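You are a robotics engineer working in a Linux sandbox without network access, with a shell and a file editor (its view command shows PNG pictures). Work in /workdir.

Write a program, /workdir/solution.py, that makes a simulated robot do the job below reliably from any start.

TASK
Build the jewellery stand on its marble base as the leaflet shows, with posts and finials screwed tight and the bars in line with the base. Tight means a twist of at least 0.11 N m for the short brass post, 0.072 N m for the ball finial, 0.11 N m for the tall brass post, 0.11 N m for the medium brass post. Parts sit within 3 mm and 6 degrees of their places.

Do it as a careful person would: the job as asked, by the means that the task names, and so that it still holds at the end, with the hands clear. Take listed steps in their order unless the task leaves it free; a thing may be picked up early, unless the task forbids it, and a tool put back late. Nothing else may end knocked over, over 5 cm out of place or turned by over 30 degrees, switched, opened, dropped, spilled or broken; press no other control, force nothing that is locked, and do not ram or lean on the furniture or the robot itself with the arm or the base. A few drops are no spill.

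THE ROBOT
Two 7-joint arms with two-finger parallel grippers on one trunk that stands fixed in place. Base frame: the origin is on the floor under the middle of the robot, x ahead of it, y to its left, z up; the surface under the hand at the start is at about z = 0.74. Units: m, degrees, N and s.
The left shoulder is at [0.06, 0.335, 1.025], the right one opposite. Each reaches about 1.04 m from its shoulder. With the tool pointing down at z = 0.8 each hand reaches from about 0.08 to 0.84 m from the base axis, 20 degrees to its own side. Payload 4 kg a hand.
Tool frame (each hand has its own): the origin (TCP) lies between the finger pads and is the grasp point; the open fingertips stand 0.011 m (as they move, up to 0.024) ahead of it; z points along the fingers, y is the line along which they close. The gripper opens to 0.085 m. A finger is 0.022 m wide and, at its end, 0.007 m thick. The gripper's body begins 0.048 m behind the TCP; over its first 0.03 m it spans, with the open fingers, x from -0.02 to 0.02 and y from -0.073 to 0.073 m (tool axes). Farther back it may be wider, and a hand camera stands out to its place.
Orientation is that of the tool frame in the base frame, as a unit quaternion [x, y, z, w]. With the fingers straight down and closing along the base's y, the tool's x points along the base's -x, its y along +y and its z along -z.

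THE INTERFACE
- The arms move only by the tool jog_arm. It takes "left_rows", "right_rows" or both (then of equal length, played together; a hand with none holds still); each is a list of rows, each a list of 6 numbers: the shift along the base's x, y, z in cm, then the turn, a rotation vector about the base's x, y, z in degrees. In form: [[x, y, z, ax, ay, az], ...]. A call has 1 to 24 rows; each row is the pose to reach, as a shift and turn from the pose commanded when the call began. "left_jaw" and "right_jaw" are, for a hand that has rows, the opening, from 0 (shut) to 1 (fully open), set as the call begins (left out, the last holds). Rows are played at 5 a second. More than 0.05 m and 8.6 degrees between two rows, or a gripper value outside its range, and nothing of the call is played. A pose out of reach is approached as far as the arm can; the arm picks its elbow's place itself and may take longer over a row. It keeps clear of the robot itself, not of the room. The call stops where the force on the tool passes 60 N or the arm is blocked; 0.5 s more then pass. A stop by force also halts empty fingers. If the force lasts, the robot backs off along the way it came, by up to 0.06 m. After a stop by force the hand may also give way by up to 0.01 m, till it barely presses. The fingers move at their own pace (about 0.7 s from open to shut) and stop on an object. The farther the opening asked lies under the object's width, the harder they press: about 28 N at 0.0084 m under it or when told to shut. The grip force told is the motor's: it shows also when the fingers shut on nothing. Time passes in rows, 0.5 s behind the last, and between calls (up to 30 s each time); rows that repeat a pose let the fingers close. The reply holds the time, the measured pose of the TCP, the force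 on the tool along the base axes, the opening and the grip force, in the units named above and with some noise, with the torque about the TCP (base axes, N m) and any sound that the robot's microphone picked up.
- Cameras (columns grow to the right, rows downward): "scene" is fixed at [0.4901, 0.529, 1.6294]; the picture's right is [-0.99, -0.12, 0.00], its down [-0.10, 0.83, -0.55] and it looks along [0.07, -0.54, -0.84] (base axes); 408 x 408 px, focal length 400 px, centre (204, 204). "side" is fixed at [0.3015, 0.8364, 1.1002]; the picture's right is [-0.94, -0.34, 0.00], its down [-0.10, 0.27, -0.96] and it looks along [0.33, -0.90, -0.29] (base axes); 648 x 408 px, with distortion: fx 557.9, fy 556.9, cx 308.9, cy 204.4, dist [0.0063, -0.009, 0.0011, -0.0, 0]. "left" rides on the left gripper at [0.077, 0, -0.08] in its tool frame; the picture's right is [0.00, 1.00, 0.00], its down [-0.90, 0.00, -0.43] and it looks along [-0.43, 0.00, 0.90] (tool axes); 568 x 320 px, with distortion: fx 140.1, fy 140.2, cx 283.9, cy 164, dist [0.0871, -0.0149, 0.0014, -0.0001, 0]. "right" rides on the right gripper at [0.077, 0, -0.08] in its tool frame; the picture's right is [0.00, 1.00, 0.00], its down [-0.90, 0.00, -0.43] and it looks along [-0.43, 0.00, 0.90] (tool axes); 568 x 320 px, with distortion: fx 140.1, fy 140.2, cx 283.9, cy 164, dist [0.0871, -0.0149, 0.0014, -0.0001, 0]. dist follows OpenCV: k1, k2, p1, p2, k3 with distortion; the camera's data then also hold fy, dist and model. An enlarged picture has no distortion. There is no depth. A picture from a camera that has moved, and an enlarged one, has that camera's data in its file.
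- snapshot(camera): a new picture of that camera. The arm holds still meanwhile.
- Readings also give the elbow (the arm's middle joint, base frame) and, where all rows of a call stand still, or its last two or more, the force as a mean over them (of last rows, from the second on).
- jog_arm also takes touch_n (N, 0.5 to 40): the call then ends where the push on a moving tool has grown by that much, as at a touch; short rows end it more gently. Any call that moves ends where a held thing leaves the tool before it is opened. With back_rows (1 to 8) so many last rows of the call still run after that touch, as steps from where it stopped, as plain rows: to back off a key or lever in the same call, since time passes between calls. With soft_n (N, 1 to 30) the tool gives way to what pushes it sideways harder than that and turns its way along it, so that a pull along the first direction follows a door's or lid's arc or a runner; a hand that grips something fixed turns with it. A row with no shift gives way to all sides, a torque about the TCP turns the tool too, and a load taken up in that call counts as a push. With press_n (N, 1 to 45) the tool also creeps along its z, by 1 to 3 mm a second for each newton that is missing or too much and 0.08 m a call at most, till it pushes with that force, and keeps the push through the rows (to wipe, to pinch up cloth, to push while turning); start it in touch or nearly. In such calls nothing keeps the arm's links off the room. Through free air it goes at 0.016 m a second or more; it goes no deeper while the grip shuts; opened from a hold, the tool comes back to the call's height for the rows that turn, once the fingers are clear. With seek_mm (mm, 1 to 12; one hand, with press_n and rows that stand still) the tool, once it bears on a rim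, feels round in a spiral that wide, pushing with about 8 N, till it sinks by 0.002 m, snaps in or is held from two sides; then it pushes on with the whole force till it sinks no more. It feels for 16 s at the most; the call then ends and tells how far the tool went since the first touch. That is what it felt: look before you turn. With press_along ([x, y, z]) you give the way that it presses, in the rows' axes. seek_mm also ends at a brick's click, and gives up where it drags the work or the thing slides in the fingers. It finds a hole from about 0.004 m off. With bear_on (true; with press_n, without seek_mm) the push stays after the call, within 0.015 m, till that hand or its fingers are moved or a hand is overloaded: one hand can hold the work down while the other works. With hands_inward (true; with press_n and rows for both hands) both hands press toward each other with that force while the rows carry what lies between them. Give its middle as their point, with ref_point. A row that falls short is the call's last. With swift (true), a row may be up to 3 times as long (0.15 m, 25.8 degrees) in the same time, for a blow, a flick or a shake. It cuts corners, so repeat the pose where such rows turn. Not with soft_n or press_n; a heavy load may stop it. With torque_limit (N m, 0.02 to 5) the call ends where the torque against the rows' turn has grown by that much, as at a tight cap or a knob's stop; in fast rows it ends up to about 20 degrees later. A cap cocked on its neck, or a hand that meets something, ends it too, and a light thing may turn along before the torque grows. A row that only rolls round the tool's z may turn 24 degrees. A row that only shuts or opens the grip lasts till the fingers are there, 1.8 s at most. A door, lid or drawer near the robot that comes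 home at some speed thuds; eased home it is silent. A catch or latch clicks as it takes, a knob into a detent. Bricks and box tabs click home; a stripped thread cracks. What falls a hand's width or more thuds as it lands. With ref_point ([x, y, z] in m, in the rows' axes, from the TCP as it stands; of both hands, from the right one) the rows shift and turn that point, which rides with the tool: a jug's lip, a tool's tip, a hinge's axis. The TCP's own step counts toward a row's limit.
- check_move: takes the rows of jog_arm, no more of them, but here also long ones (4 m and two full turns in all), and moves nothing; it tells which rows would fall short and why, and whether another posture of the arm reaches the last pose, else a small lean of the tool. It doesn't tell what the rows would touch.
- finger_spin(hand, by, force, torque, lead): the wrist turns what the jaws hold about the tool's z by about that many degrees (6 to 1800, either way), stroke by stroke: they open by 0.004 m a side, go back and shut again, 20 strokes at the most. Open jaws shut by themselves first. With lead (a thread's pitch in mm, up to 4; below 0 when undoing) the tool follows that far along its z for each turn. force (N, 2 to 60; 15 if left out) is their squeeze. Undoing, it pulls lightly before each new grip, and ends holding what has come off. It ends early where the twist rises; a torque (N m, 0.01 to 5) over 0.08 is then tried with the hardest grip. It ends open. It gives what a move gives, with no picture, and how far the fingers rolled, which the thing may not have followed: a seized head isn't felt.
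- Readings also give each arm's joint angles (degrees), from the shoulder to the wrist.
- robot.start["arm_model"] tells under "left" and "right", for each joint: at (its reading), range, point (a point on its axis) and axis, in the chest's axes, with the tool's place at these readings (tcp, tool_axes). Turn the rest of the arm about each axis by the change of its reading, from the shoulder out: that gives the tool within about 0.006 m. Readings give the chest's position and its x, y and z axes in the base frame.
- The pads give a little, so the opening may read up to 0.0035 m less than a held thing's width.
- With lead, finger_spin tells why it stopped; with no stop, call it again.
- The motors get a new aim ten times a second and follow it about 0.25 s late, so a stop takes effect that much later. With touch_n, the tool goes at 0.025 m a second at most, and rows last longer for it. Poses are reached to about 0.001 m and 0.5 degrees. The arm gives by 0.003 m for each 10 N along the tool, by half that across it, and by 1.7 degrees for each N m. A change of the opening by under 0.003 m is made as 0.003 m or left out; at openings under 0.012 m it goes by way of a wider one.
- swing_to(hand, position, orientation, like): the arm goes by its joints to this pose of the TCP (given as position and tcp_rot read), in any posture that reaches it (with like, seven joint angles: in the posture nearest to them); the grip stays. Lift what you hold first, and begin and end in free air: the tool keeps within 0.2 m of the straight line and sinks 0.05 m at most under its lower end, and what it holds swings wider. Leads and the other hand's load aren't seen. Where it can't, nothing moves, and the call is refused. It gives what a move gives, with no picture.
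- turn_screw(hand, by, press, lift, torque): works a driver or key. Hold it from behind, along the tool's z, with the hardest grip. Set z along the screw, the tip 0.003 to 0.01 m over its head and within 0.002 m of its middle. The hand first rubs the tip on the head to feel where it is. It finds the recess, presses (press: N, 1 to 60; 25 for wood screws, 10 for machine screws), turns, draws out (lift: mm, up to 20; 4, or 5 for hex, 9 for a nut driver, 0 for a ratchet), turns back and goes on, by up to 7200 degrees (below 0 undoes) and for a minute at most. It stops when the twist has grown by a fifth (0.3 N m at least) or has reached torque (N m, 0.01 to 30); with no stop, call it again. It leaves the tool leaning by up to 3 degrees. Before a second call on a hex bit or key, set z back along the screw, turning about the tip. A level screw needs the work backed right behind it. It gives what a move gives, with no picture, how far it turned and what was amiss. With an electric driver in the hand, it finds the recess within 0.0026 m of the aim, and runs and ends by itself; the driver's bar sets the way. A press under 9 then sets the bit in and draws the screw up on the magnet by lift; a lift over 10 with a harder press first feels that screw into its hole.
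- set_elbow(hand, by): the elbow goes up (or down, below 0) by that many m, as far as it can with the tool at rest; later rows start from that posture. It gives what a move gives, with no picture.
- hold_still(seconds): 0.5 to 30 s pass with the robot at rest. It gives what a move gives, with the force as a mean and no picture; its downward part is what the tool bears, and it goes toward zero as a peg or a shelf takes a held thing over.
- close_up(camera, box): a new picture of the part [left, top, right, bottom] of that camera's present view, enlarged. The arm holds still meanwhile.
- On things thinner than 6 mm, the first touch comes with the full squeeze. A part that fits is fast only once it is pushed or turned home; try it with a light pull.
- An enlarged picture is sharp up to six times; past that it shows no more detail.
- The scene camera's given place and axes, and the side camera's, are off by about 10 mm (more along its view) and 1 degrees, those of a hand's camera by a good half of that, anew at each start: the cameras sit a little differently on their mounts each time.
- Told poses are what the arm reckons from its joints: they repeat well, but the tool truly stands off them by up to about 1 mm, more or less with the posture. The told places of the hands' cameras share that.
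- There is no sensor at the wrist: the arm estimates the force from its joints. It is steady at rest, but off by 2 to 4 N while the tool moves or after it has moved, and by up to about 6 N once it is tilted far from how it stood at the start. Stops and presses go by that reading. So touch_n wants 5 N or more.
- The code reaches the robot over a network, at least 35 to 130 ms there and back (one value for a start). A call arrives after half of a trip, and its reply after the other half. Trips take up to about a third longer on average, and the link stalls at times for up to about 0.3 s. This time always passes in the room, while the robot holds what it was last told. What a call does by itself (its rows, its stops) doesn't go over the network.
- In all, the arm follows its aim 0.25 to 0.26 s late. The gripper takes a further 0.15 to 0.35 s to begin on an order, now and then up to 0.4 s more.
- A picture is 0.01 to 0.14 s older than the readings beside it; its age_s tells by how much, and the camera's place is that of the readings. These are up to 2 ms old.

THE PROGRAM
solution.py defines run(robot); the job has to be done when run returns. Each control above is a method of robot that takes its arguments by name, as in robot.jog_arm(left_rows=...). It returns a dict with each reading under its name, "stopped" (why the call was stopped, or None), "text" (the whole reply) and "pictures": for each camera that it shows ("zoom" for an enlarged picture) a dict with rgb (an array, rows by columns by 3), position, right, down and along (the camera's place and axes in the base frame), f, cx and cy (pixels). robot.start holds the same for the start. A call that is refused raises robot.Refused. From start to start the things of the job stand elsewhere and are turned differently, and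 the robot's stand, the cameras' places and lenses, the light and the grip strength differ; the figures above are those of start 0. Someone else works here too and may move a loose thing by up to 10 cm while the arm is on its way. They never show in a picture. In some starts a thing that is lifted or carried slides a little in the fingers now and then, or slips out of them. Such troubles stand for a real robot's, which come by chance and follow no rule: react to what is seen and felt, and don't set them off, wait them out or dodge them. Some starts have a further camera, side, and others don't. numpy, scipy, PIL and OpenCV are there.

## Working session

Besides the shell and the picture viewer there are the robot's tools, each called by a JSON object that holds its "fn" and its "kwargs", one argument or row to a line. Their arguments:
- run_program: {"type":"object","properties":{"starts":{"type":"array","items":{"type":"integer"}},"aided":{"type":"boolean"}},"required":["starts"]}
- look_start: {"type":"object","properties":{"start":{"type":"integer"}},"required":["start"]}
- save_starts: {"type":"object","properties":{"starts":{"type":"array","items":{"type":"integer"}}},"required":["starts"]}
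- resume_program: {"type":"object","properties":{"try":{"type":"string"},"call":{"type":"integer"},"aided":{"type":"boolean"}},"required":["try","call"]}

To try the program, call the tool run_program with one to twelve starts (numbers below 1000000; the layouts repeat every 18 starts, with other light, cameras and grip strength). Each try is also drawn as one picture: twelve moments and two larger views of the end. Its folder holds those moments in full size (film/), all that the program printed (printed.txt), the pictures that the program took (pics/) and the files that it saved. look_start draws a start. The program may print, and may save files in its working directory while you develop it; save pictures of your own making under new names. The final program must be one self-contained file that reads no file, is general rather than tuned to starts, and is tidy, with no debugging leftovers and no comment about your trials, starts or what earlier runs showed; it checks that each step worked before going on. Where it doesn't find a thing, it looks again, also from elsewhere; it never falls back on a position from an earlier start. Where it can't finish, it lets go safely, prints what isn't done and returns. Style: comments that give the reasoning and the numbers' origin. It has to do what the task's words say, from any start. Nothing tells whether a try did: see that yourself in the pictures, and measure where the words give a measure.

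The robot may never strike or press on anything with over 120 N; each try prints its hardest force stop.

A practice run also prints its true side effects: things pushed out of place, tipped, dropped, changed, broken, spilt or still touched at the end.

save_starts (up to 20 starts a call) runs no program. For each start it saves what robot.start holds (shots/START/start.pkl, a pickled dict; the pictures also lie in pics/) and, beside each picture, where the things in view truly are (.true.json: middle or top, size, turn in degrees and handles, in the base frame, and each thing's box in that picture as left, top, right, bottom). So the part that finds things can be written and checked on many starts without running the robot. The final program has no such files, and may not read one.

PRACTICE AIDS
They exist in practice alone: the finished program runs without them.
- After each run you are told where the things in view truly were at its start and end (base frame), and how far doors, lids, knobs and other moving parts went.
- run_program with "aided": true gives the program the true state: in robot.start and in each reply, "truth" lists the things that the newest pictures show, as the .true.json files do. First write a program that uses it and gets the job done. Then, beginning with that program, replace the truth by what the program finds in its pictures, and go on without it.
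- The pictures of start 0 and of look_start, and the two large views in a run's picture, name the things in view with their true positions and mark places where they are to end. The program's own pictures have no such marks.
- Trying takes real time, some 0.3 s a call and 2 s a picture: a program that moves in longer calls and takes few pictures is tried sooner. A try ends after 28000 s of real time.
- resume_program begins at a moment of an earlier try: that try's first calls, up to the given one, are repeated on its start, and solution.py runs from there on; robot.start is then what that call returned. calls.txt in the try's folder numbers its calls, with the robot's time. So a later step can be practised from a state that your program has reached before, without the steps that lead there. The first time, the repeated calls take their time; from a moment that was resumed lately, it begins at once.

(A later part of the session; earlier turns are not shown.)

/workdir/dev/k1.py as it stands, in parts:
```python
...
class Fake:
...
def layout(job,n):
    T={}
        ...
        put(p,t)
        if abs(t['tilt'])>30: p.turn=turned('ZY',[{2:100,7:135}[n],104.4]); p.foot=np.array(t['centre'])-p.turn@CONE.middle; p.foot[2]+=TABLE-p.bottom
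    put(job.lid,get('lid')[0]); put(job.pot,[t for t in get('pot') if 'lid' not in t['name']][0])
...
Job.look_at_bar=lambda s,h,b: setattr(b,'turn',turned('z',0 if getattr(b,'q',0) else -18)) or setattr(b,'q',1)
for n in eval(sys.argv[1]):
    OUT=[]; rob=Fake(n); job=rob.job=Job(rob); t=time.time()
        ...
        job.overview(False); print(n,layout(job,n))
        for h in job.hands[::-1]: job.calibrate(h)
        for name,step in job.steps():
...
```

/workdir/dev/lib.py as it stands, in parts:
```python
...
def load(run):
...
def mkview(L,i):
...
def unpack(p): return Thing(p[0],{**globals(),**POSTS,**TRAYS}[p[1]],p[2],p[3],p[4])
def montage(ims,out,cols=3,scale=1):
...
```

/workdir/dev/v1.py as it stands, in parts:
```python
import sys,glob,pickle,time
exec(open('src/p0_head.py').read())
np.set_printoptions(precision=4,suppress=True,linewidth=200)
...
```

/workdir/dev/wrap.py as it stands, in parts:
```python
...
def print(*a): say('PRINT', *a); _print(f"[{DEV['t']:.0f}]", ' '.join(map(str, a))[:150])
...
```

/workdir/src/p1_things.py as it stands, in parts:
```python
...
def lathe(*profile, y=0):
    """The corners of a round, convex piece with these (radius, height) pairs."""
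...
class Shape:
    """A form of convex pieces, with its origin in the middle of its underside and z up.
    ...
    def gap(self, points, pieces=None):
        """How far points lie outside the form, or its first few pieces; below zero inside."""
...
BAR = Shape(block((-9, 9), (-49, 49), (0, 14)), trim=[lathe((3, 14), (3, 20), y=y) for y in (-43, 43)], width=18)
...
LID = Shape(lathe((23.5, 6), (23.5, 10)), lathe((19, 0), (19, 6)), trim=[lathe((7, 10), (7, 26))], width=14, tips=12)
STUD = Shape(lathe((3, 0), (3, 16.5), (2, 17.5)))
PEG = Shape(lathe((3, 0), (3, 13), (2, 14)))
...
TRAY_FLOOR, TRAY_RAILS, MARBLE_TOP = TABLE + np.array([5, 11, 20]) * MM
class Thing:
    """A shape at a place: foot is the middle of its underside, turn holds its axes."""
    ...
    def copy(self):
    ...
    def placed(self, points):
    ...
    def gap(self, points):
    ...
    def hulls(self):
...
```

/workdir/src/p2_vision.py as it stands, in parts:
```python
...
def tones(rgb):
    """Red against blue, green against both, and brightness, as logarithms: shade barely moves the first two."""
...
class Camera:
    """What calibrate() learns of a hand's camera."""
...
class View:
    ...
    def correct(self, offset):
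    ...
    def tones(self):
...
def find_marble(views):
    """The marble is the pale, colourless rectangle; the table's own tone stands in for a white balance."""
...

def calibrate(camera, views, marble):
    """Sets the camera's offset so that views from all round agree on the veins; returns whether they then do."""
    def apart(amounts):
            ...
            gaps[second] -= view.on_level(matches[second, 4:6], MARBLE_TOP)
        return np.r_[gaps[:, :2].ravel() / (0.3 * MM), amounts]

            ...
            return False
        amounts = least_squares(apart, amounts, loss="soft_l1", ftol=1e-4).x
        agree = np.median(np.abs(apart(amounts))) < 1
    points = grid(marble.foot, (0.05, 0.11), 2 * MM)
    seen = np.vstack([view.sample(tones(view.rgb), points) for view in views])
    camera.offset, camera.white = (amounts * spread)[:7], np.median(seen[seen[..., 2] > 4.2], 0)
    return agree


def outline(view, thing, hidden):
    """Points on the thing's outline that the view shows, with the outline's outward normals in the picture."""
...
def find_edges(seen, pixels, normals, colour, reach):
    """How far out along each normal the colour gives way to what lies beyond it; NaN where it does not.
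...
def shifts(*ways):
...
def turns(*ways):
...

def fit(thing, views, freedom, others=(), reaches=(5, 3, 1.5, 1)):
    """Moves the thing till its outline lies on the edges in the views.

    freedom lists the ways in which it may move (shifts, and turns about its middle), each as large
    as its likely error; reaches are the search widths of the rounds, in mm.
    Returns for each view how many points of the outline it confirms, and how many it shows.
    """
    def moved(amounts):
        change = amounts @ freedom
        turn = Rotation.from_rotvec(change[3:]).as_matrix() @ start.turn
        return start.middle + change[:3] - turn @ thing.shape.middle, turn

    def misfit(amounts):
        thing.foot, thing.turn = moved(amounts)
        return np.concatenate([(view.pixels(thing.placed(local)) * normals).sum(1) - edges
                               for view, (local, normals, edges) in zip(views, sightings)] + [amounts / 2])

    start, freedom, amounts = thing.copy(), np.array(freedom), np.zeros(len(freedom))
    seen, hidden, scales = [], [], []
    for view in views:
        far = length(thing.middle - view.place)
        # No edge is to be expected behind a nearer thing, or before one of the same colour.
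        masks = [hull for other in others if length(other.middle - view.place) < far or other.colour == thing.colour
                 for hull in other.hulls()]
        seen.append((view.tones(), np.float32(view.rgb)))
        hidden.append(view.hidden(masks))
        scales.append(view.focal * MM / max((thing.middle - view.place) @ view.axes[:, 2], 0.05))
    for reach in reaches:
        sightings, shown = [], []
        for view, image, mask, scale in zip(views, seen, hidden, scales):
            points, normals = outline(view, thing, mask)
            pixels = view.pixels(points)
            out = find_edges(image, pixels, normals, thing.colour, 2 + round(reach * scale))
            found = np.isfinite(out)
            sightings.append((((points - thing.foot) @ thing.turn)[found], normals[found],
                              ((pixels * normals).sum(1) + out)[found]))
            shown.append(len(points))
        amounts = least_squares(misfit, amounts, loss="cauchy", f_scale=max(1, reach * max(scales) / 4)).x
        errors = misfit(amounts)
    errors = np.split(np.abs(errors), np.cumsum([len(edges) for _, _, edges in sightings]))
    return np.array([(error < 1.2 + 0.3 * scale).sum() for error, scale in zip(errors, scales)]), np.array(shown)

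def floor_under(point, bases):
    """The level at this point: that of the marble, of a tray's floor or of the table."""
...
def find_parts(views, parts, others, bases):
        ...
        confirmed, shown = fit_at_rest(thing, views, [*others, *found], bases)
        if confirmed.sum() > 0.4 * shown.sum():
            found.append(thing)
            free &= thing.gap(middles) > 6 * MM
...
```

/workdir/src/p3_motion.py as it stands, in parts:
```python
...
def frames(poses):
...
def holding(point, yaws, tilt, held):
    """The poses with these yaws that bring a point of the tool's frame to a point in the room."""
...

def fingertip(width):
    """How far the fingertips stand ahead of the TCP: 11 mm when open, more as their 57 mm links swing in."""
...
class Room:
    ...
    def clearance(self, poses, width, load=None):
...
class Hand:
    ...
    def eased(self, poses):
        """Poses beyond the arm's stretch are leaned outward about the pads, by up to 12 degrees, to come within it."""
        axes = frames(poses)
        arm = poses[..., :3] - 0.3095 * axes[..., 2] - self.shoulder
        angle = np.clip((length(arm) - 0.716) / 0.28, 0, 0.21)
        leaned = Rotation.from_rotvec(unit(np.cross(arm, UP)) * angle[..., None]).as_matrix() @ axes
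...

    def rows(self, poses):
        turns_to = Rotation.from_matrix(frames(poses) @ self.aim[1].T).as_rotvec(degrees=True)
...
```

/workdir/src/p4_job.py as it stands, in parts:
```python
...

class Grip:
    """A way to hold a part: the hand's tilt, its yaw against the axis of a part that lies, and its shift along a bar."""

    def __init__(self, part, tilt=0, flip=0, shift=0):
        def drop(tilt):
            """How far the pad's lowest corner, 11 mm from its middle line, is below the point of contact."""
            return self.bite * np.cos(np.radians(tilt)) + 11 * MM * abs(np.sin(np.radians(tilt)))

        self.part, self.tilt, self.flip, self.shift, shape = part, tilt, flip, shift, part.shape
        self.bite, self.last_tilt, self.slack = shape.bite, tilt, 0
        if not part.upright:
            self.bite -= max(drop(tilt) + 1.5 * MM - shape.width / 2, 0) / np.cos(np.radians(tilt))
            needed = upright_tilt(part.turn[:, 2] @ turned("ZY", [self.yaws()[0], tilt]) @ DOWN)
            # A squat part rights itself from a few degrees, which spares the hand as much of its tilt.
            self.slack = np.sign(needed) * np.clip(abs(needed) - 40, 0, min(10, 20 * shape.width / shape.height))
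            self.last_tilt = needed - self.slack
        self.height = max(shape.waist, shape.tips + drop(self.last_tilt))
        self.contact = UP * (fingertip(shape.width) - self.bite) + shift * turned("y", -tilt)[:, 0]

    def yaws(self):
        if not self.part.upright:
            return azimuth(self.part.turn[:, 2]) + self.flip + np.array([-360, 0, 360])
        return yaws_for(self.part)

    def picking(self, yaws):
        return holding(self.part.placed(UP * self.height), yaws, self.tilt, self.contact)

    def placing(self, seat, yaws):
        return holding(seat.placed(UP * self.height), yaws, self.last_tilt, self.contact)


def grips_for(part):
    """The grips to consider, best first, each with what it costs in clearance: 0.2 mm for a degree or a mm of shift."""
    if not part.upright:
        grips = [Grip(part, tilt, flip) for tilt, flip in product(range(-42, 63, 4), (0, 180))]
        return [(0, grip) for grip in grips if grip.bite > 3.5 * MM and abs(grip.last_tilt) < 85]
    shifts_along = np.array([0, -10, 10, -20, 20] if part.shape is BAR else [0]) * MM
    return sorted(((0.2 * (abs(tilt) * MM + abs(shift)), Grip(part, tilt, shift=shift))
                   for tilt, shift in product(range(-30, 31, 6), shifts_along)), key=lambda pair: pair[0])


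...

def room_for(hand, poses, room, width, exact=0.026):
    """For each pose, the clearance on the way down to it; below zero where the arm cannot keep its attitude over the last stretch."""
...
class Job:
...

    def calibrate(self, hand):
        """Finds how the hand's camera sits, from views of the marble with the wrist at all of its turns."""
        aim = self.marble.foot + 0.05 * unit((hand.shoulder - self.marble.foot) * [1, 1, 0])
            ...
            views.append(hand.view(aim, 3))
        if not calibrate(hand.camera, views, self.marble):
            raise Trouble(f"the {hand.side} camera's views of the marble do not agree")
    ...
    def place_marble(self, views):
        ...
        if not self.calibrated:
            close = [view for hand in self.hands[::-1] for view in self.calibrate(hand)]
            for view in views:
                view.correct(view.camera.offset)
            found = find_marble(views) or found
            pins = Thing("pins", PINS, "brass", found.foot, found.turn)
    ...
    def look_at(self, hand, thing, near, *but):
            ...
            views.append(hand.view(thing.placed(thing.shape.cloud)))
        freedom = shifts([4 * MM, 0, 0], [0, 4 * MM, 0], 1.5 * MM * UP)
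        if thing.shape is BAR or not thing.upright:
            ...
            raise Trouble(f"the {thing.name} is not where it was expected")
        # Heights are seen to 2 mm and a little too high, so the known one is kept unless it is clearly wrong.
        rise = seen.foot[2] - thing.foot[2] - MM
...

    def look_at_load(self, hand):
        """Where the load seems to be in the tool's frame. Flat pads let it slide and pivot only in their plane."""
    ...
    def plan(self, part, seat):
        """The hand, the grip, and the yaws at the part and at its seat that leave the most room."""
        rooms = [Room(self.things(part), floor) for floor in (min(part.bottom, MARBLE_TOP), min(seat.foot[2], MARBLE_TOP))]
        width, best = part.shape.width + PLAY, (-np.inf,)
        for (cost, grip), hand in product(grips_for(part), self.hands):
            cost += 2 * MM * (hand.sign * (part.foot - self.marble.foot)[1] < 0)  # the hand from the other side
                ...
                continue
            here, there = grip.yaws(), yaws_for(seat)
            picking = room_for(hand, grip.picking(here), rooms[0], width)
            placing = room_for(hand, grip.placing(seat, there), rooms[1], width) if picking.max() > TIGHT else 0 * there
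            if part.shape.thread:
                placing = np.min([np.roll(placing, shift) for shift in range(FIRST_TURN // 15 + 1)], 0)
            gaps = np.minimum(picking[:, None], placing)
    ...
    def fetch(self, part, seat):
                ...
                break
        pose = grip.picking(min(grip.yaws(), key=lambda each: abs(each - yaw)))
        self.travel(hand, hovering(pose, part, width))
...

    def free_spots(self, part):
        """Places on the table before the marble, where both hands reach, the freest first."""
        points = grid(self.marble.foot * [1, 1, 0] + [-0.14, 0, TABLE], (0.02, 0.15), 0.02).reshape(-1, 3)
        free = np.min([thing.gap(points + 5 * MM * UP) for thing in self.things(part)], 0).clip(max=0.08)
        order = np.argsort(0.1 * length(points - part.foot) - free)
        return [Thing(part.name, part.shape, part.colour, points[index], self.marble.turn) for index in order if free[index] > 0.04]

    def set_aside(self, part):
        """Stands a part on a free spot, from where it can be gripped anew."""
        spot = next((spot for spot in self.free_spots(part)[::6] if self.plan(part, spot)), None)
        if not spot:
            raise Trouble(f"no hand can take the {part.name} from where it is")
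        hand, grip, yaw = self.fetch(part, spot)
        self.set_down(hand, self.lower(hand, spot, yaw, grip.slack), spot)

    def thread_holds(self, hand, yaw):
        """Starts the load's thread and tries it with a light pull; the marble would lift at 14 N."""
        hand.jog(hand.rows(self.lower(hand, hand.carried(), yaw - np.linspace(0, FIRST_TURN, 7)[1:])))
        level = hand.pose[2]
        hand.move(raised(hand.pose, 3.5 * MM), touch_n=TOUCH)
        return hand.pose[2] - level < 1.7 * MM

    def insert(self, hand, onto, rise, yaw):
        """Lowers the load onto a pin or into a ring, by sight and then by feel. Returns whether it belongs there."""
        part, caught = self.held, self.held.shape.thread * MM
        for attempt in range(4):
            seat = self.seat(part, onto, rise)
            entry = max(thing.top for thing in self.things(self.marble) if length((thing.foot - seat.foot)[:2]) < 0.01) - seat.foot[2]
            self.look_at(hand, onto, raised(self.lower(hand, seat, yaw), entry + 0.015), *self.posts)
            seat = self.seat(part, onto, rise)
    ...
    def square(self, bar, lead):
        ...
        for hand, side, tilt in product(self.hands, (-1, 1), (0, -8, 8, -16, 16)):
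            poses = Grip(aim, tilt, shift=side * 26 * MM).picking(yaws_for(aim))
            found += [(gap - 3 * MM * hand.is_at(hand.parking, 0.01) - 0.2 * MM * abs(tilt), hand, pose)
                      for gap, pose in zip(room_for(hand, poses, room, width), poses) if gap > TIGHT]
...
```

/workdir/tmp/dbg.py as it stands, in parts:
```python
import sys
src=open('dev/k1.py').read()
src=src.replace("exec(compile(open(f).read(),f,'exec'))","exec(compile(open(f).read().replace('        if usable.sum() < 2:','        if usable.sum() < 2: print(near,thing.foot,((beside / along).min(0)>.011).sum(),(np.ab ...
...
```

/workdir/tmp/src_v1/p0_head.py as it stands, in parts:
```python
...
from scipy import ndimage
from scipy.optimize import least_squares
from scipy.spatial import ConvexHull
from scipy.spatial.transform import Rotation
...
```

```bash
cd /workdir && python - <<'E'
s=open('src/p2_vision.py').read()
a=s.index('def fit(thing'); b=s.index('def floor_under(')
s=s[:a]+'''def fit(thing, views, freedom, others=(), reaches=(5, 3, 1.5, 1)):
    """Moves the thing till its outline lies on the edges in the views.

    freedom lists the ways in which it may move (shifts, and turns about its middle), each as large
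    as its likely error; reaches are the search widths of the rounds, in mm. Each view may also be
    shifted, as the arm errs by up to 1 mm, and may show edges a little too far out or in.
    Returns for each view how many points of the outline it confirms, and how many it shows.
    """
    start, freedom = thing.copy(), np.array(freedom)
    amounts, seen = np.zeros(len(freedom) + 3 * len(views)), []
    for view in views:
        far = length(thing.middle - view.place)
        # No edge is to be expected behind a nearer thing, or before one of the same colour.
        masks = [hull for other in others if length(other.middle - view.place) < far or other.colour == thing.colour
                 for hull in other.hulls()]
        depth = max((thing.middle - view.place) @ view.axes[:, 2], 0.05)
        seen.append(((view.tones(), np.float32(view.rgb)), view.hidden(masks), view.focal * MM / depth, 0.2 + 2 * far))
    for reach in reaches:
        slopes, gaps, noise, owner = [], [], [], []
        for index, (view, (image, hidden, scale, view_error)) in enumerate(zip(views, seen)):  # scale: pixels for a mm
            points, normals = outline(view, thing, hidden)
            pixels, ways = view.pixels(points), freedom[:, None, :3] + np.cross(freedom[:, None, 3:], points - thing.middle)
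            own = np.zeros((len(points), len(views), 3))
            own[:, index] = np.c_[normals * view_error, np.full(len(points), 0.15)]
            own = own.reshape(-1, 3 * len(views))
            slopes.append(np.c_[((view.pixels(points + ways / 100) - pixels) * normals).sum(-1).T * 100 / scale, own])
            pixels += normals * scale * (own @ amounts[len(freedom):])[:, None]
            gaps.append(find_edges(image, pixels, normals, thing.colour, 2 + round(reach * scale)) / scale)
            noise += [0.15 + 0.6 / scale] * len(points)
            owner += [index] * len(points)
        shown, found = np.bincount(owner, minlength=len(views)), np.isfinite(np.concatenate(gaps))
        slopes, gaps, noise, owner = (each[found] for each in (np.vstack(slopes), np.concatenate(gaps), np.array(noise), np.int_(owner)))
        gaps += slopes @ amounts
        for _ in range(10):
            # Stray edges lose their weight; neighbouring points err alike, so a view counts as 30 at the most.
            stray = (gaps - slopes @ amounts) / np.maximum(noise, reach / 4)
            weighted = slopes.T * np.minimum(30 / shown[owner], 1) / noise ** 2 / (1 + stray ** 2)
            amounts = np.linalg.solve(weighted @ slopes + np.eye(len(amounts)), weighted @ gaps)
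        change = amounts[:len(freedom)] @ freedom
        thing.turn = Rotation.from_rotvec(change[3:]).as_matrix() @ start.turn
        thing.foot = start.middle + change[:3] - thing.turn @ thing.shape.middle
    return np.bincount(owner[np.abs(gaps - slopes @ amounts) < 2 * noise], minlength=len(views)), shown


'''+s[b:]
s=s.replace('''        if confirmed.sum() > 0.4 * shown.sum():
            found.append(thing)''','''        if confirmed.sum() > 0.4 * shown.sum() and all(other.gap(thing.middle) > 3 * MM for other in [*others, *found]):
            found.append(thing)''')
open('src/p2_vision.py','w').write(s)
E
cat > dev/v9.py <<'E'
# recalibrates, then refits the close looks
exec(open('dev/lib.py').read())
def true_of(thing, truth):
    key = {'collar': 'collar', 'bar': 'bar', 'finial': 'finial'}.get(thing.name, thing.name.split()[0] if 'post' in thing.name else thing.name.split()[-1])
    c = [t for t in truth if key in t['name'] and (key != 'pot' or 'lid' not in t['name'])]
    return min(c, key=lambda t: length(t['centre'] - thing.middle)) if c else None
for run in sys.argv[1:]:
    L=load(run); ov=[mkview(L,i) for i in range(1,13)]
    for v in ov: v.camera.offset=np.zeros(7); v.camera.white=np.float32([0,0,5.3]); v.correct(np.zeros(7))
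    marble=find_marble(ov); print(run); offs={}; t=time.time()
    for side,idx,o in (('right',range(13,20),range(7,13)),('left',range(20,27),range(1,7))):
        views=[mkview(L,i) for i in [*idx,*o]]; cam=Camera(); key=views[0].camera.offset.tobytes()
        for v in views: v.camera=cam; v.correct(cam.offset)
        ok=calibrate(cam,views,marble); offs[key]=cam.offset
        print('  ',side,ok,(cam.offset*1000).round(1),cam.white,round(time.time()-t))
    for sz in (1.5,.7):
        E=[];C=[];Z=[]
        for f in L['fits']:
            if f['who']!='look_at': continue
            views=[mkview(L,i) for i in f['views']]
            for v in views: v.correct(offs[v.camera.offset.tobytes()])
            th=unpack(f['before']); fr=list(f['freedom']); fr[2]=np.r_[0,0,sz*MM,0,0,0]; c,s=fit(th,views,fr,[unpack(p) for p in f['others']]); C.append(min(c/np.maximum(s,1)))
            t=true_of(th,views[-1].truth)
            if t: E.append((th.middle-t['centre'])*1000)
            else: Z.append(th.foot*1000)
        if E: print('      err mean',np.mean(E,0).round(1),'sd',np.std(E,0).round(1),'conf',np.round(C,2),'pins',np.round(Z,1).tolist())
E
(python dev/v9.py 020_start21 022_start36 022_start20 > tmp/o1.txt &  python dev/v9.py 022_start22 022_start31 > tmp/o2.txt; wait); cat tmp/o1.txt tmp/o2.txt
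```

```text
020_start21
   right True [ 0.8  2.7  8.7  1.7 -3.3 -9.5  0.7] [ 0.028 -0.011  5.424] 8
   left True [-0.5 -4.8 -3.1  3.2 -8.3  1.1  0.1] [ 0.025 -0.008  5.429] 25
      err mean [-1.  -0.1 -0.3] sd [0.3 0.3 0.3] conf [0.94 0.98 0.97 0.92 0.97 0.94 0.94 0.88 0.89 0.96 0.94 0.94 0.98 0.96 0.98 0.98] pins [[661.2, 166.5, 758.1], [661.3, 59.5, 758.2], [661.3, -46.4, 758.4]]
      err mean [-1.  -0.1  0.4] sd [0.4 0.4 0.9] conf [0.94 0.96 0.98 0.93 0.96 0.93 0.96 0.88 0.92 0.96 0.95 0.94 0.9  0.96 0.95 0.98] pins [[661.2, 167.0, 759.2], [661.1, 59.9, 759.2], [661.5, -46.7, 759.3]]
022_start36
   right True [-2.8 -2.6 -2.6 -4.7  2.4 -2.5  0.6] [-0.004  0.013  5.35 ] 21
   left True [ 0.6  7.5 -0.1 -9.3  0.2  1.3  0.1] [-0.013  0.024  5.172] 28
022_start20
   right True [-4.9 -6.9 -7.6 -3.9 11.1 -0.1  0. ] [-0.032  0.004  5.344] 4
   left True [ 0.3  2.7 -4.8  0.9 -5.1 -0.8  0.1] [ 0.001 -0.003  5.353] 7
022_start22
   right True [ 1.9 -2.1  5.4 -8.6 -5.  -4.9  0.3] [0.051 0.008 5.319] 16
   left True [-2.5  1.3 -2.2 -2.8 -6.7 -0.4  0.6] [0.077 0.009 5.334] 26
      err mean [ 0.1 -0.1 -0.5] sd [0.2 0.4 0.2] conf [0.93 0.86 0.99 0.95 0.93 0.16 0.91 0.07 0.92 0.27 0.92] pins [[662.3, 67.9, 758.0], [658.5, 71.5, 762.1], [665.7, 68.2, 764.6], [661.2, 66.5, 761.6]]
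      err mean [ 0.2 -0.1 -0.3] sd [0.2 0.4 0.1] conf [0.93 0.86 0.99 0.95 0.93 0.15 0.9  0.19 0.92 0.29 0.92] pins [[662.3, 67.4, 759.1], [658.3, 70.6, 761.1], [662.0, 70.5, 761.7], [661.4, 66.2, 760.5]]
022_start31
   right True [-0.3  0.4  9.3  1.5  3.8 -7.   0.3] [-0.009 -0.007  5.315] 21
   left True [ 0.6  1.6  6.5  1.1 -4.   0.3 -0.2] [-0.007 -0.003  5.377] 28
      err mean [-0.5  0.5 -0.2] sd [0.3 0.6 0.3] conf [0.94 1.   0.96 0.9  0.99 0.96 0.75 0.95 0.99 0.97 0.96 0.82 0.81] pins [[661.5, 117.6, 758.7], [661.6, 10.7, 758.6], [661.8, -96.5, 758.7]]
      err mean [-0.4  0.4 -0.2] sd [0.4 0.6 0.4] conf [0.94 1.   0.96 0.9  1.   0.96 0.75 0.95 0.99 0.97 0.96 0.82 0.82] pins [[661.6, 117.9, 759.4], [661.5, 11.0, 759.4], [661.8, -96.2, 759.3]]
```

```bash
cd /workdir && python - <<'E'
def sub(f,a,b,n=1):
    s=open(f).read(); assert s.count(a)==1,(f,a,s.count(a)); open(f,'w').write(s.replace(a,b))
f='src/p2_vision.py'
sub(f,'''def calibrate(camera''','''def likeliest(amounts, slopes, gaps, weights, widths):
    """The amounts, each expected within 1 of zero, that best close the gaps left by the present ones.

    slopes tell how much each amount closes each gap; gaps that stay wider than their widths lose their weight.
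    """
    gaps = gaps + slopes @ amounts
    for _ in range(10):
        weighted = slopes.T * weights / (1 + ((gaps - slopes @ amounts) / widths) ** 2)
        amounts = np.linalg.solve(weighted @ slopes + np.eye(len(amounts)), weighted @ gaps)
    return amounts, np.abs(gaps - slopes @ amounts)


def calibrate(camera''')
sub(f,"return np.r_[gaps[:, :2].ravel() / (0.3 * MM), amounts]","return gaps[:, :2].ravel()")
sub(f,'''        amounts = least_squares(apart, amounts, loss="soft_l1", ftol=1e-4).x
        agree = np.median(np.abs(apart(amounts))) < 1
''','''        gaps = apart(amounts)
        slopes = np.array([gaps - apart(amounts + way) for way in np.eye(len(amounts))]).T
        amounts, misses = likeliest(amounts, slopes, gaps, (0.3 * MM) ** -2, step * reach / 12)
''')
sub(f,"    return agree\n","    return np.median(misses) < 0.3 * MM\n")
s=open(f).read()
a=s.index("        gaps += slopes @ amounts\n        for _ in range(10):\n            # Stray"); b=s.index("        change = amounts[:len(freedom)]")
s=s[:a]+'''        # Neighbouring points err alike, so a view counts as 30 of them at the most.
        amounts, misses = likeliest(amounts, slopes, gaps, np.minimum(30 / shown[owner], 1) / noise ** 2, np.maximum(noise, reach / 4))
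'''+s[b:]
s=s.replace("owner[np.abs(gaps - slopes @ amounts) < 2 * noise]","owner[misses < 2 * noise]")
open(f,'w').write(s)
sub('src/p0_head.py','from scipy.optimize import least_squares\n','')
E
sed -i 's/for sz in (1.5,.7)/for sz in (.7,)/' dev/v9.py; python dev/v9.py 020_start21 022_start22 022_start36
python - <<'E'
exec(open('dev/lib.py').read())
ims=[]
for run,zs in (('022_start31',(31,39,61)),('020_start21',(31,))):
    L=load(run)
    for z in zs:
        f=[f for f in L['fits'] if f['views'][-1]==z][0]; th=unpack(f['before']); vs=[mkview(L,i) for i in f['views']]
        for v in vs:
            t=th.copy(); t.foot=np.r_[t.foot[:2],.76]; fit(t,[v],shifts([.004,0,0],[0,.004,0])); c=v.pixels(t.middle).round().astype(int); x,y=np.clip(c-[70,70],0,[428,180])
            im=cv2.resize(v.rgb[y:y+140,x:x+140],None,fx=2.4,fy=2.4,interpolation=cv2.INTER_CUBIC)
            for p in (v.pixels(outline(v,t,v.hidden())[0])-[x,y]+.5)*2.4-.5: cv2.circle(im,tuple(p.round().astype(int)),1,(255,0,0),-1)
            ims.append(im)
montage(ims,'tmp/a.png',4)
E
```

```text
020_start21
   right True [ 0.3  3.   8.6  2.3 -1.5 -8.9  0.5] [ 0.028 -0.011  5.424] 2
   left True [-0.4 -4.3 -2.6  4.5 -8.2  1.8  0.5] [ 0.025 -0.008  5.43 ] 5
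      err mean [-1.  -0.2  0.5] sd [0.4 0.4 0.9] conf [0.94 0.95 0.97 0.92 0.96 0.92 0.96 0.88 0.94 0.96 0.95 0.92 0.91 0.95 0.95 0.99] pins [[661.3, 166.5, 759.2], [661.4, 59.5, 759.3], [661.3, -46.3, 759.4]]
022_start22
   right True [ 1.8 -2.   5.4 -8.2 -4.8 -5.5  0.4] [0.051 0.008 5.318] 2
   left True [-2.3  1.5 -2.1 -2.1 -6.9 -0.5  0.4] [0.077 0.009 5.334] 4
      err mean [ 0.2 -0.1 -0.3] sd [0.3 0.4 0.1] conf [0.92 0.86 0.99 0.96 0.91 0.17 0.89 0.14 0.92 0.24 0.93] pins [[662.2, 67.4, 759.1], [661.0, 70.0, 761.3], [664.7, 68.8, 761.2], [661.5, 66.1, 760.5]]
022_start36
   right True [-2.6 -2.5 -2.8 -4.4  2.2 -3.   0.4] [-0.004  0.013  5.35 ] 2
   left True [-2.2  6.2 -1.8 -9.4 -0.8  2.4  0.1] [-0.013  0.024  5.172] 4
```

View /workdir/tmp/a.png

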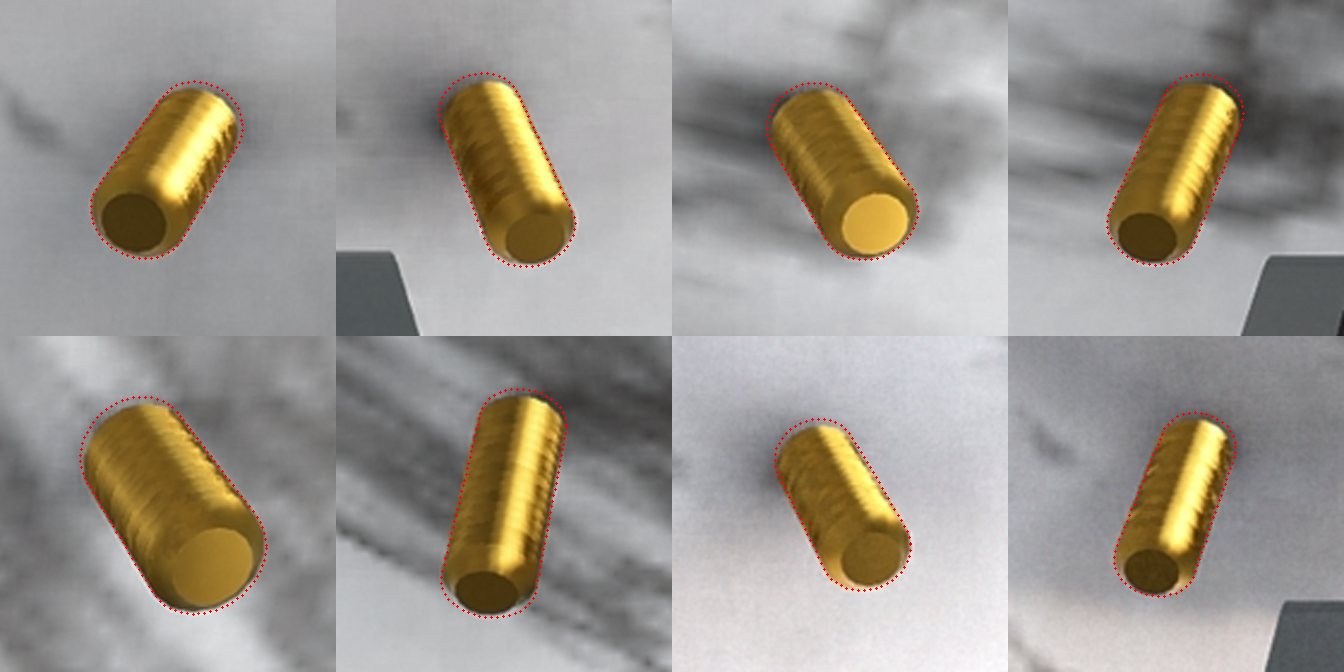

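```bash
cd /workdir && cat > dev/v10.py <<'E'
exec(open('dev/lib.py').read())
_l=likeliest
def likeliest(a,s,g,w,wd):
    r=_l(a,s,g,w,wd); print('     n',len(g)//2,'gap',(np.percentile(np.abs(g),[50,90])*1000).round(2),'miss',(np.percentile(r[1],[50,90])*1000).round(2),r[0][:7].round(2),'nuis rms',r[0][7:].std().round(2)); return r
for run in sys.argv[1:]:
    L=load(run); ov=[mkview(L,i) for i in range(1,13)]
    for v in ov: v.camera.offset=np.zeros(7); v.camera.white=np.float32([0,0,5.3]); v.correct(np.zeros(7))
    marble=find_marble(ov); print(run)
    for side,idx,o in (('right',range(13,20),range(7,13)),('left',range(20,27),range(1,7))):
        views=[mkview(L,i) for i in [*idx,*o]]; cam=Camera()
        for v in views: v.camera=cam; v.correct(cam.offset)
        print('  ',side,calibrate(cam,views,marble),(cam.offset*1000).round(1))
E
python dev/v10.py 022_start36; sed -n '/^def calibrate/,/^def outline/p' src/p2_vision.py
```

```text
022_start36
     n 1336 gap [1.92 4.67] miss [0.08 0.32] [-0.52 -0.4  -0.27 -0.52  0.3   0.11 -0.23] nuis rms 0.68
     n 972 gap [0.09 0.45] miss [0.05 0.17] [-0.44 -0.42 -0.47 -0.44  0.22 -0.3   0.41] nuis rms 0.3
   right True [-2.6 -2.5 -2.8 -4.4  2.2 -3.   0.4]
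     n 1341 gap [ 5.97 14.92] miss [0.08 0.26] [ 0.14  1.3   0.02 -0.76 -0.07  0.25  0.04] nuis rms 0.72
     n 512 gap [0.05 0.14] miss [0.04 0.12] [-0.37  1.04 -0.3  -0.94 -0.08  0.24  0.05] nuis rms 0.35
   left True [-2.2  6.2 -1.8 -9.4 -0.8  2.4  0.1]
def calibrate(camera, views, marble):
    """Sets the camera's offset so that views from all round agree on the veins; returns whether they then do."""
    def apart(amounts):
        errors, gaps = amounts * spread, np.zeros((len(matches), 3))
        for index, (view, of_arm) in enumerate(zip(views, errors[7:].reshape(-1, 6))):
            view.correct(errors[:7] + np.r_[of_arm, 0])
            first, second = matches[:, 0] == index, matches[:, 1] == index
            gaps[first] += view.on_level(matches[first, 2:4], MARBLE_TOP)
            gaps[second] -= view.on_level(matches[second, 4:6], MARBLE_TOP)
        return gaps[:, :2].ravel()

    # The camera is off by some 6 mm and 0.01 rad on its mount, and the arm by up to 1 mm anew in each posture.
    spread = np.r_[np.repeat([6 * MM, 0.01], 3), MM, np.tile(np.repeat([0.5 * MM, 0.0015], 3), len(views))]
    amounts = np.zeros(len(spread))
    for step, reach in ((0.8 * MM, 30), (0.4 * MM, 8)):
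        matches = match_veins(views, marble, step, reach)
        if len(matches) < 100:
            return False
        gaps = apart(amounts)
        slopes = np.array([gaps - apart(amounts + way) for way in np.eye(len(amounts))]).T
        amounts, misses = likeliest(amounts, slopes, gaps, (0.3 * MM) ** -2, step * reach / 12)
    points = grid(marble.foot, (0.05, 0.11), 2 * MM)
    seen = np.vstack([view.sample(tones(view.rgb), points) for view in views])
    camera.offset, camera.white = (amounts * spread)[:7], np.median(seen[seen[..., 2] > 4.2], 0)
    return np.median(misses) < 0.3 * MM


def outline(view, thing, hidden):
```

```bash
cd /workdir && cat > dev/ed.py <<'E'
def sub(f,a,b):
    f=f if '/' in f else {'h':'src/p0_head.py','t':'src/p1_things.py','v':'src/p2_vision.py','m':'src/p3_motion.py','j':'src/p4_job.py'}[f]
    s=open(f).read(); assert s.count(a)==1,(f,a,s.count(a)); open(f,'w').write(s.replace(a,b))
def cut(f,a,b,new):
    f=f if '/' in f else {'h':'src/p0_head.py','t':'src/p1_things.py','v':'src/p2_vision.py','m':'src/p3_motion.py','j':'src/p4_job.py'}[f]
    s=open(f).read(); assert s.count(a)==1,(f,a,s.count(a)); i=s.index(a); k=s.index(b,i+1) if b else len(s); open(f,'w').write(s[:i]+new+s[k:])
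E
python - <<'E'
exec(open('dev/ed.py').read())
sub('v','''        amounts, misses = likeliest(amounts, slopes, gaps, (0.3 * MM) ** -2, step * reach / 12)
''','''        amounts, _ = likeliest(amounts, slopes, gaps, (0.3 * MM) ** -2, step * reach / 12)
        misses = np.abs(apart(amounts))
''')
sub('t','STUD = Shape(lathe((3, 0), (3, 16.5), (2, 17.5)))','STUD = Shape(lathe((3, 0.5), (3, 16), (2, 17)))')
sub('j','''    def calibrate(self, hand):
        """Finds how the hand's camera sits, from views of the marble with the wrist at all of its turns."""''','''    def calibrate(self, hand, overview):
        """Finds how the hand's camera sits, from the overview and from close views of the marble with the wrist at all of its turns."""''')
sub('j','if not calibrate(hand.camera, views, self.marble):','if not calibrate(hand.camera, views + [view for view in overview if view.camera is hand.camera], self.marble):')
sub('j','''for view in self.calibrate(hand)]
            for view in views:
                view.correct(view.camera.offset)
''','''for view in self.calibrate(hand, views)]
''')
sub('j','freedom = shifts([4 * MM, 0, 0], [0, 4 * MM, 0], 1.5 * MM * UP)','freedom = shifts([4 * MM, 0, 0], [0, 4 * MM, 0], 0.7 * MM * UP)')
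cut('j','''        # Heights are seen to 2 mm''','''    def look_at_load''','''        # Heights are seen to 2 mm only, so the known one is kept unless it is clearly wrong.
        rise = seen.foot[2] - thing.foot[2]
        thing.foot, thing.turn = seen.foot - UP * rise * (abs(rise) < 3 * MM), seen.turn

''')
cut('j','class Grip:','def room_for','''class Grip:
    """A way to hold a part: the hand's tilt, and its shift along a bar.

    For a part that lies: the hand's yaw against the part's axis (flip), its roll round that axis,
    and whether the part is then to be stood up or only laid elsewhere.
    """

    def __init__(self, part, tilt=0, shift=0, flip=0, roll=0, stand=True):
        def drop(tilt):
            """How far the pad's lowest corner, 11 mm from its middle line, is below the point of contact."""
            return self.bite * np.cos(np.radians(tilt)) + 11 * MM * abs(np.sin(np.radians(tilt)))

        self.part, self.tilt, self.shift, self.flip, self.roll, shape = part, tilt, shift, flip, roll, part.shape
        self.bite, self.last_tilt, self.slack = shape.bite, tilt, 0
        if not part.upright:
            lowest = drop(tilt) + (shape.width / 2 + 12 * MM) * abs(np.sin(np.radians(roll)))
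            self.bite -= max(lowest + 1.5 * MM - shape.width / 2, 0) / np.cos(np.radians(tilt))
            needed = upright_tilt(part.turn[:, 2] @ turned("ZY", [self.yaws(part)[0], tilt]) @ DOWN)
            # A squat part rights itself from a few degrees, which spares the hand as much of its tilt.
            spared = np.sign(needed) * np.clip(abs(needed) - 40, 0, min(10, 20 * shape.width / shape.height))
            self.slack = spared if stand else needed - tilt
            self.last_tilt = needed - self.slack
        self.height = max(shape.waist, shape.tips + drop(self.last_tilt))
        self.contact = UP * (fingertip(shape.width) - self.bite) + shift * turned("y", -tilt)[:, 0]

    def yaws(self, thing):
        """The yaws with which the part can be held when it is like this thing: a bar across its width, a round thing any way."""
        if not thing.upright:
            return azimuth(thing.turn[:, 2]) + self.flip + np.array([-360, 0, 360])
        return wrapped(thing.yaw, 180) + np.arange(-90, 451, 180) if thing.shape is BAR else np.arange(-90, 451, 15)

    def picking(self, yaws):
        point = self.part.placed(UP * self.height)
        return swung(holding(point, yaws, self.tilt, self.contact), self.part.turn[:, 2] * np.radians(self.roll), self.contact)

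    def placing(self, seat, yaws):
        return holding(seat.placed(UP * self.height), yaws, self.last_tilt, self.contact)


def grips_for(part, seat):
    """The grips to consider, best first, each with what it costs in clearance: 0.2 mm for a degree or a mm of shift."""
    if part.upright:
        shifts_along = np.array([0, -10, 10, -20, 20] if part.shape is BAR else [0]) * MM
        grips = [Grip(part, tilt, shift) for tilt, shift in product(range(-30, 31, 6), shifts_along)]
    elif seat.upright:
        grips = [Grip(part, tilt, flip=flip) for tilt, flip in product(range(-42, 63, 4), (0, 180))]
        return [(0, grip) for grip in grips if grip.bite > 3.5 * MM and abs(grip.last_tilt) < 85]
    else:
        grips = [Grip(part, tilt, flip=flip, roll=roll, stand=False)
                 for tilt, flip, roll in product(range(-24, 25, 8), (0, 180), range(-12, 13, 6))]
    return sorted(((0.2 * ((abs(grip.tilt) + abs(grip.roll)) * MM + abs(grip.shift)), grip) for grip in grips if grip.bite > 3 * MM),
                  key=lambda pair: pair[0])


''')
sub('j','product(grips_for(part), self.hands)','product(grips_for(part, seat), self.hands)')
sub('j','here, there = grip.yaws(), yaws_for(seat)','here, there = grip.yaws(part), grip.yaws(seat)')
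sub('j','            if part.shape.thread:\n                placing','            if part.shape.thread and seat.upright:\n                placing')
sub('j','min(grip.yaws(), key','min(grip.yaws(part), key')
sub('j','for floor in (min(part.bottom, MARBLE_TOP), min(seat.foot[2], MARBLE_TOP))]','for floor in np.minimum([part.bottom, seat.bottom], MARBLE_TOP)]')
sub('j','''            poses = Grip(aim, tilt, shift=side * 26 * MM).picking(yaws_for(aim))
''','''            grip = Grip(aim, tilt, side * 26 * MM)
            poses = grip.picking(grip.yaws(aim))
''')
cut('j','    def free_spots','    def thread_holds','''    def free_spots(self, part):
        """A few places on the table before the marble, where both hands reach, the freest first."""
        points = grid(self.marble.foot * [1, 1, 0] + [-0.14, 0, TABLE], (0.02, 0.15), 0.02).reshape(-1, 3)
        free = np.min([thing.gap(points + 5 * MM * UP) for thing in self.things(part)], 0).clip(max=0.08)
        order = np.argsort(0.1 * length(points - part.foot) - free)
        return [Thing(part.name, part.shape, part.colour, points[index], self.marble.turn) for index in order if free[index] > 0.04][::6]

    def shift(self, part, spot):
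        hand, grip, yaw = self.fetch(part, spot)
        self.set_down(hand, self.lower(hand, spot, yaw, grip.slack), spot)

    def set_aside(self, part):
        """Stands a part on a free spot, from where it can be gripped anew. One that lies awkwardly is first laid there."""
        spots = self.free_spots(part)
        if not part.upright and not any(self.plan(part, spot) for spot in spots[:2]):
            for spot, heading in product(spots, (0, 180, 45, -45, 135, -135, 90, -90)):
                laid = spot.copy()
                laid.turn = turned("ZY", [heading, part.shape.lying[0]])
                laid.foot = spot.foot - laid.turn @ part.shape.middle
                laid.foot[2] += TABLE - laid.bottom
                if self.plan(laid, spot) and self.plan(part, laid):
                    self.shift(part, laid)
                    break
        spot = next((spot for spot in spots if self.plan(part, spot)), None)
        if not spot:
            raise Trouble(f"no hand can take the {part.name} from where it is")
        self.shift(part, spot)

''')
sub('m','''def fingertip(width):''','''def swung(poses, turn, about):
    """The poses, turned by rotation vectors about a point of the tool's frame."""
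    axes = frames(poses)
    after = Rotation.from_rotvec(turn).as_matrix() @ axes
    angles = Rotation.from_matrix(after @ DOWN).as_euler("ZYX", degrees=True)
    return poses + np.concatenate([(axes - after) @ about, wrapped(angles - poses[..., 3:])], -1)


def fingertip(width):''')
cut('m','''        axes = frames(poses)
        arm = poses[..., :3] - 0.3095 * axes[..., 2] - self.shoulder
        angle''','    def rows(self','''        arm = poses[..., :3] - 0.3095 * frames(poses)[..., 2] - self.shoulder
        angle = np.clip((length(arm) - 0.716) / 0.28, 0, 0.21)
        return swung(poses, unit(np.cross(arm, UP)) * angle[..., None], 0.018 * UP)

''')
sub('dev/k1.py','job.calibrate(h)','job.calibrate(h,[])')
sub('dev/k1.py',"{2:100,7:135}[n]","float(sys.argv[2]) if len(sys.argv)>2 else {2:100,7:135}[n]")
E
python dev/v10.py 022_start36
cat > dev/k2.py <<'E'
# plans the stand-up of a lying part from many places
src=open('dev/k1.py').read(); exec(src[:src.index('for n in eval')])
rng=np.random.default_rng(int(sys.argv[1])); which=sys.argv[2]
for trial in range(int(sys.argv[3])):
    n=int(rng.integers(18)) if trial>3 else 2
    OUT=[]; rob=Fake(n); job=rob.job=Job(rob); t=time.time(); a=sys.argv; sys.argv=a[:1]; layout(job,n); sys.argv=a
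    for h in job.hands: h.go(h.parking)
    p={'cone':job.cones[2],'post':job.posts[trial%3],'finial':job.finials[0],'pot':job.pot}[which]; hd=rng.uniform(-180,180)
    while True:
        c=np.array([.749,-.095,0]) if trial<=3 and which=='cone' else np.array([rng.uniform(.4,.8),rng.uniform(-.42,.42),0])
        p.turn=turned('ZY',[hd,p.shape.lying[0]]); p.foot=c-p.turn@p.shape.middle; p.foot[2]+=floor_under(c,[job.marble,*job.fixtures])-p.bottom
        if trial<=3 and which=='cone' or min(o.gap(p.placed(p.shape.cloud)+[0,0,.002]).min() for o in job.things(p,job.marble))>.012 and (job.marble.gap(p.placed(p.shape.cloud)).min()>.012 or p.bottom>.759): break
    try: job.set_aside(p)
    except Trouble as e: OUT.append('TROUBLE '+str(e))
    print(n,p.name,c[:2].round(3),round(hd),' '.join(OUT),'cpu',round(time.time()-t),flush=True)
E
(python dev/k2.py 0 cone 12 > tmp/o1.txt 2>&1 & (python dev/k2.py 1 post 8; python dev/k2.py 2 finial 6) > tmp/o2.txt 2>&1; wait); cat tmp/o1.txt tmp/o2.txt
```

```text
022_start36
     n 1336 gap [1.92 4.67] miss [0.08 0.32] [-0.52 -0.4  -0.27 -0.52  0.3   0.11 -0.23] nuis rms 0.68
     n 1919 gap [0.08 0.3 ] miss [0.04 0.15] [-0.46 -0.43 -0.43 -0.47  0.23 -0.27  0.5 ] nuis rms 0.35
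   right True [-2.7 -2.6 -2.6 -4.7  2.3 -2.7  0.5]
     n 1341 gap [ 5.97 14.92] miss [0.08 0.26] [ 0.14  1.3   0.02 -0.76 -0.07  0.25  0.04] nuis rms 0.72
     n 2627 gap [0.06 0.15] miss [0.03 0.11] [ 0.09  1.22 -0.01 -0.94  0.01  0.15  0.31] nuis rms 0.67
   left True [ 0.5  7.3 -0.  -9.4  0.1  1.5  0.3]
2 cream cone [ 0.749 -0.095] 49 cre:r0 cre:l-30>65 cpu 1
2 cream cone [ 0.749 -0.095] -83 cre:r0 cre:l-30>65 cpu 1
2 cream cone [ 0.749 -0.095] -165 cre:l54>-41 cpu 1
2 cream cone [ 0.749 -0.095] -174 cre:l54>-41 cpu 1
3 cream cone [ 0.726 -0.418] 149 cre:r0 cre:r-30>65 cpu 1
14 cream cone [0.413 0.193] 129 cre:r-34>61 cpu 1
15 cream cone [0.45  0.143] 131 cre:r-42>53 cpu 1
3 cream cone [0.674 0.126] 53 cre:l0 cre:r-30>65 cpu 1
15 cream cone [0.454 0.186] -40 cre:r54>-41 cpu 1
12 cream cone [ 0.649 -0.349] 9 cre:r0 cre:r-30>65 cpu 1
6 cream cone [0.496 0.316] 103 cre:l0 cre:r-30>65 cpu 2
14 cream cone [0.436 0.067] -159 cre:r-42>53 cpu 0
2 short post [0.411 0.213] 4 TROUBLE no hand can take the short post from where it is cpu 10
2 tall post [0.416 0.024] 14 tal:l6>-82 cpu 1
2 medium post [0.425 0.119] -15 med:r14>-73 cpu 0
2 short post [0.736 0.008] 127 TROUBLE no hand can take the short post from where it is cpu 8
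12 tall post [0.459 0.268] 91 tal:l14>-74 cpu 0
9 medium post [0.433 0.298] 66 med:l14>-73 cpu 0
12 short post [0.403 0.122] 136 TROUBLE no hand can take the short post from where it is cpu 11
15 tall post [ 0.734 -0.183] 79 tal:r0 tal:l6>-82 cpu 1
2 finial [0.437 0.084] -86 fin:r-34>40 cpu 2
2 finial [0.51  0.132] 82 fin:l34>-40 cpu 1
2 finial [ 0.46  -0.057] 22 fin:l-18>49 cpu 1
2 finial [0.569 0.112] 61 fin:l26>-41 cpu 1
16 finial [ 0.443 -0.332] 66 fin:r-34>40 cpu 1
17 finial [0.74  0.121] -107 fin:r30>-40 cpu 1
```

```bash
cd /workdir && cat > tmp/t.py <<'E'
src=open('dev/k1.py').read(); exec(src[:src.index('for n in eval')])
rob=Fake(2); job=rob.job=Job(rob); layout(job,2)
for h in job.hands: h.go(h.parking)
for p in (job.posts[0],job.posts[2]):
  spot=job.free_spots(p)[0]; print(spot.foot)
  p.turn=turned('ZY',[0,90]); p.foot=spot.foot+[-.04,0,.008]
  room=Room(job.things(p),TABLE)
  for c,g in grips_for(p,spot):
    h=job.hands[0]; P=g.placing(spot,g.yaws(spot)); r=h.reach(P); c=room.clearance(P,.026)
    print(g.tilt,g.flip,round(g.last_tilt),round(g.bite,4),'reach',r.max().round(3),'both',np.minimum(r,c).max().round(3),'pick',room_for(h,g.picking(g.yaws(p)),room,.026).max().round(3))
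E
python tmp/t.py
```

```text
[0.413 0.1   0.74 ]
-14 180 72 0.004 reach -0.003 both -0.003 pick 0.015
-10 180 76 0.0047 reach -0.003 both -0.003 pick 0.015
-6 180 80 0.0054 reach -0.003 both -0.003 pick 0.015
-2 180 84 0.0061 reach 0.002 both -0.0 pick 0.015
2 0 -84 0.0061 reach 0.03 both -0.05 pick -1.0
6 0 -80 0.0054 reach 0.034 both -0.042 pick -1.0
10 0 -76 0.0047 reach 0.037 both -0.034 pick -1.0
14 0 -72 0.004 reach 0.041 both -0.025 pick -1.0
[ 0.413 -0.     0.74 ]
-14 180 73 0.004 reach 0.005 both 0.005 pick 0.015
-10 180 77 0.0047 reach 0.002 both 0.002 pick 0.015
-6 180 81 0.0054 reach -0.001 both -0.001 pick 0.015
6 0 -81 0.0054 reach 0.031 both -0.009 pick 0.015
10 0 -77 0.0047 reach 0.035 both -0.001 pick -1.0
14 0 -73 0.004 reach 0.039 both 0.007 pick -1.0
```

```bash
cd /workdir && cat > tmp/t.py <<'E'
src=open('dev/k1.py').read(); exec(src[:src.index('for n in eval')])
rob=Fake(2); job=rob.job=Job(rob); layout(job,2)
for h in job.hands: h.go(h.parking)
p=job.posts[0]; p.turn=turned('ZY',[0,90]); p.foot=np.array([.4,0,.748]); room=Room([],TABLE); h=job.hands[0]
spot=Thing('s',p.shape,'brass',np.array([.4,0,.74]))
for c,g in grips_for(p,spot):
  if abs(g.tilt)!=14: continue
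  print(g.tilt,g.flip,g.last_tilt)
  for x in np.arange(.36,.7,.06):
    row=[]
    for y in np.arange(.5,-.31,-.1):
      spot.foot=np.array([x,y,.74]); Y=g.yaws(spot); r=room_for(h,g.placing(spot,Y),room,.026); row.append(f'{r.max()*1000:3.0f}@{Y[r.argmax()]:3d}' if r.max()>0 else '   -   ')
    print(round(x,2),*row)
E
python tmp/t.py
```

```text
-14 180 72.04938271604937
0.36    -       -       -       -       -       -     15@ 30  15@ 30  15@ 45
0.42    -       -       -       -       -       -     15@ 45  15@ 45  15@ 60
0.48    -       -       -       -       -     15@ 45  15@ 45  15@ 60  15@ 60
0.54  15@300    -       -     15@ 60  15@ 60  15@ 60  15@ 60  15@ 60  15@ 75
0.6  15@105  15@ 90  15@ 90  15@ 75  15@ 75  15@ 60  15@ 75  15@ 75  15@ 90
0.66  15@105  15@105  15@ 90  15@ 90  15@ 75  15@ 75  15@ 75  15@ 90  15@ 90
14 0 -72.04938271604937
0.36    -       -       -       -       -       -       -       -       -   
0.42    -       -       -       -       -       -       -       -       -   
0.48    -       -       -       -       -       -       -       -       -   
0.54    -       -       -       -       -       -       -       -       -   
0.6    -       -       -       -       -       -       -       -       -   
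0.66    -       -       -       -       -       -       -       -       -   
```

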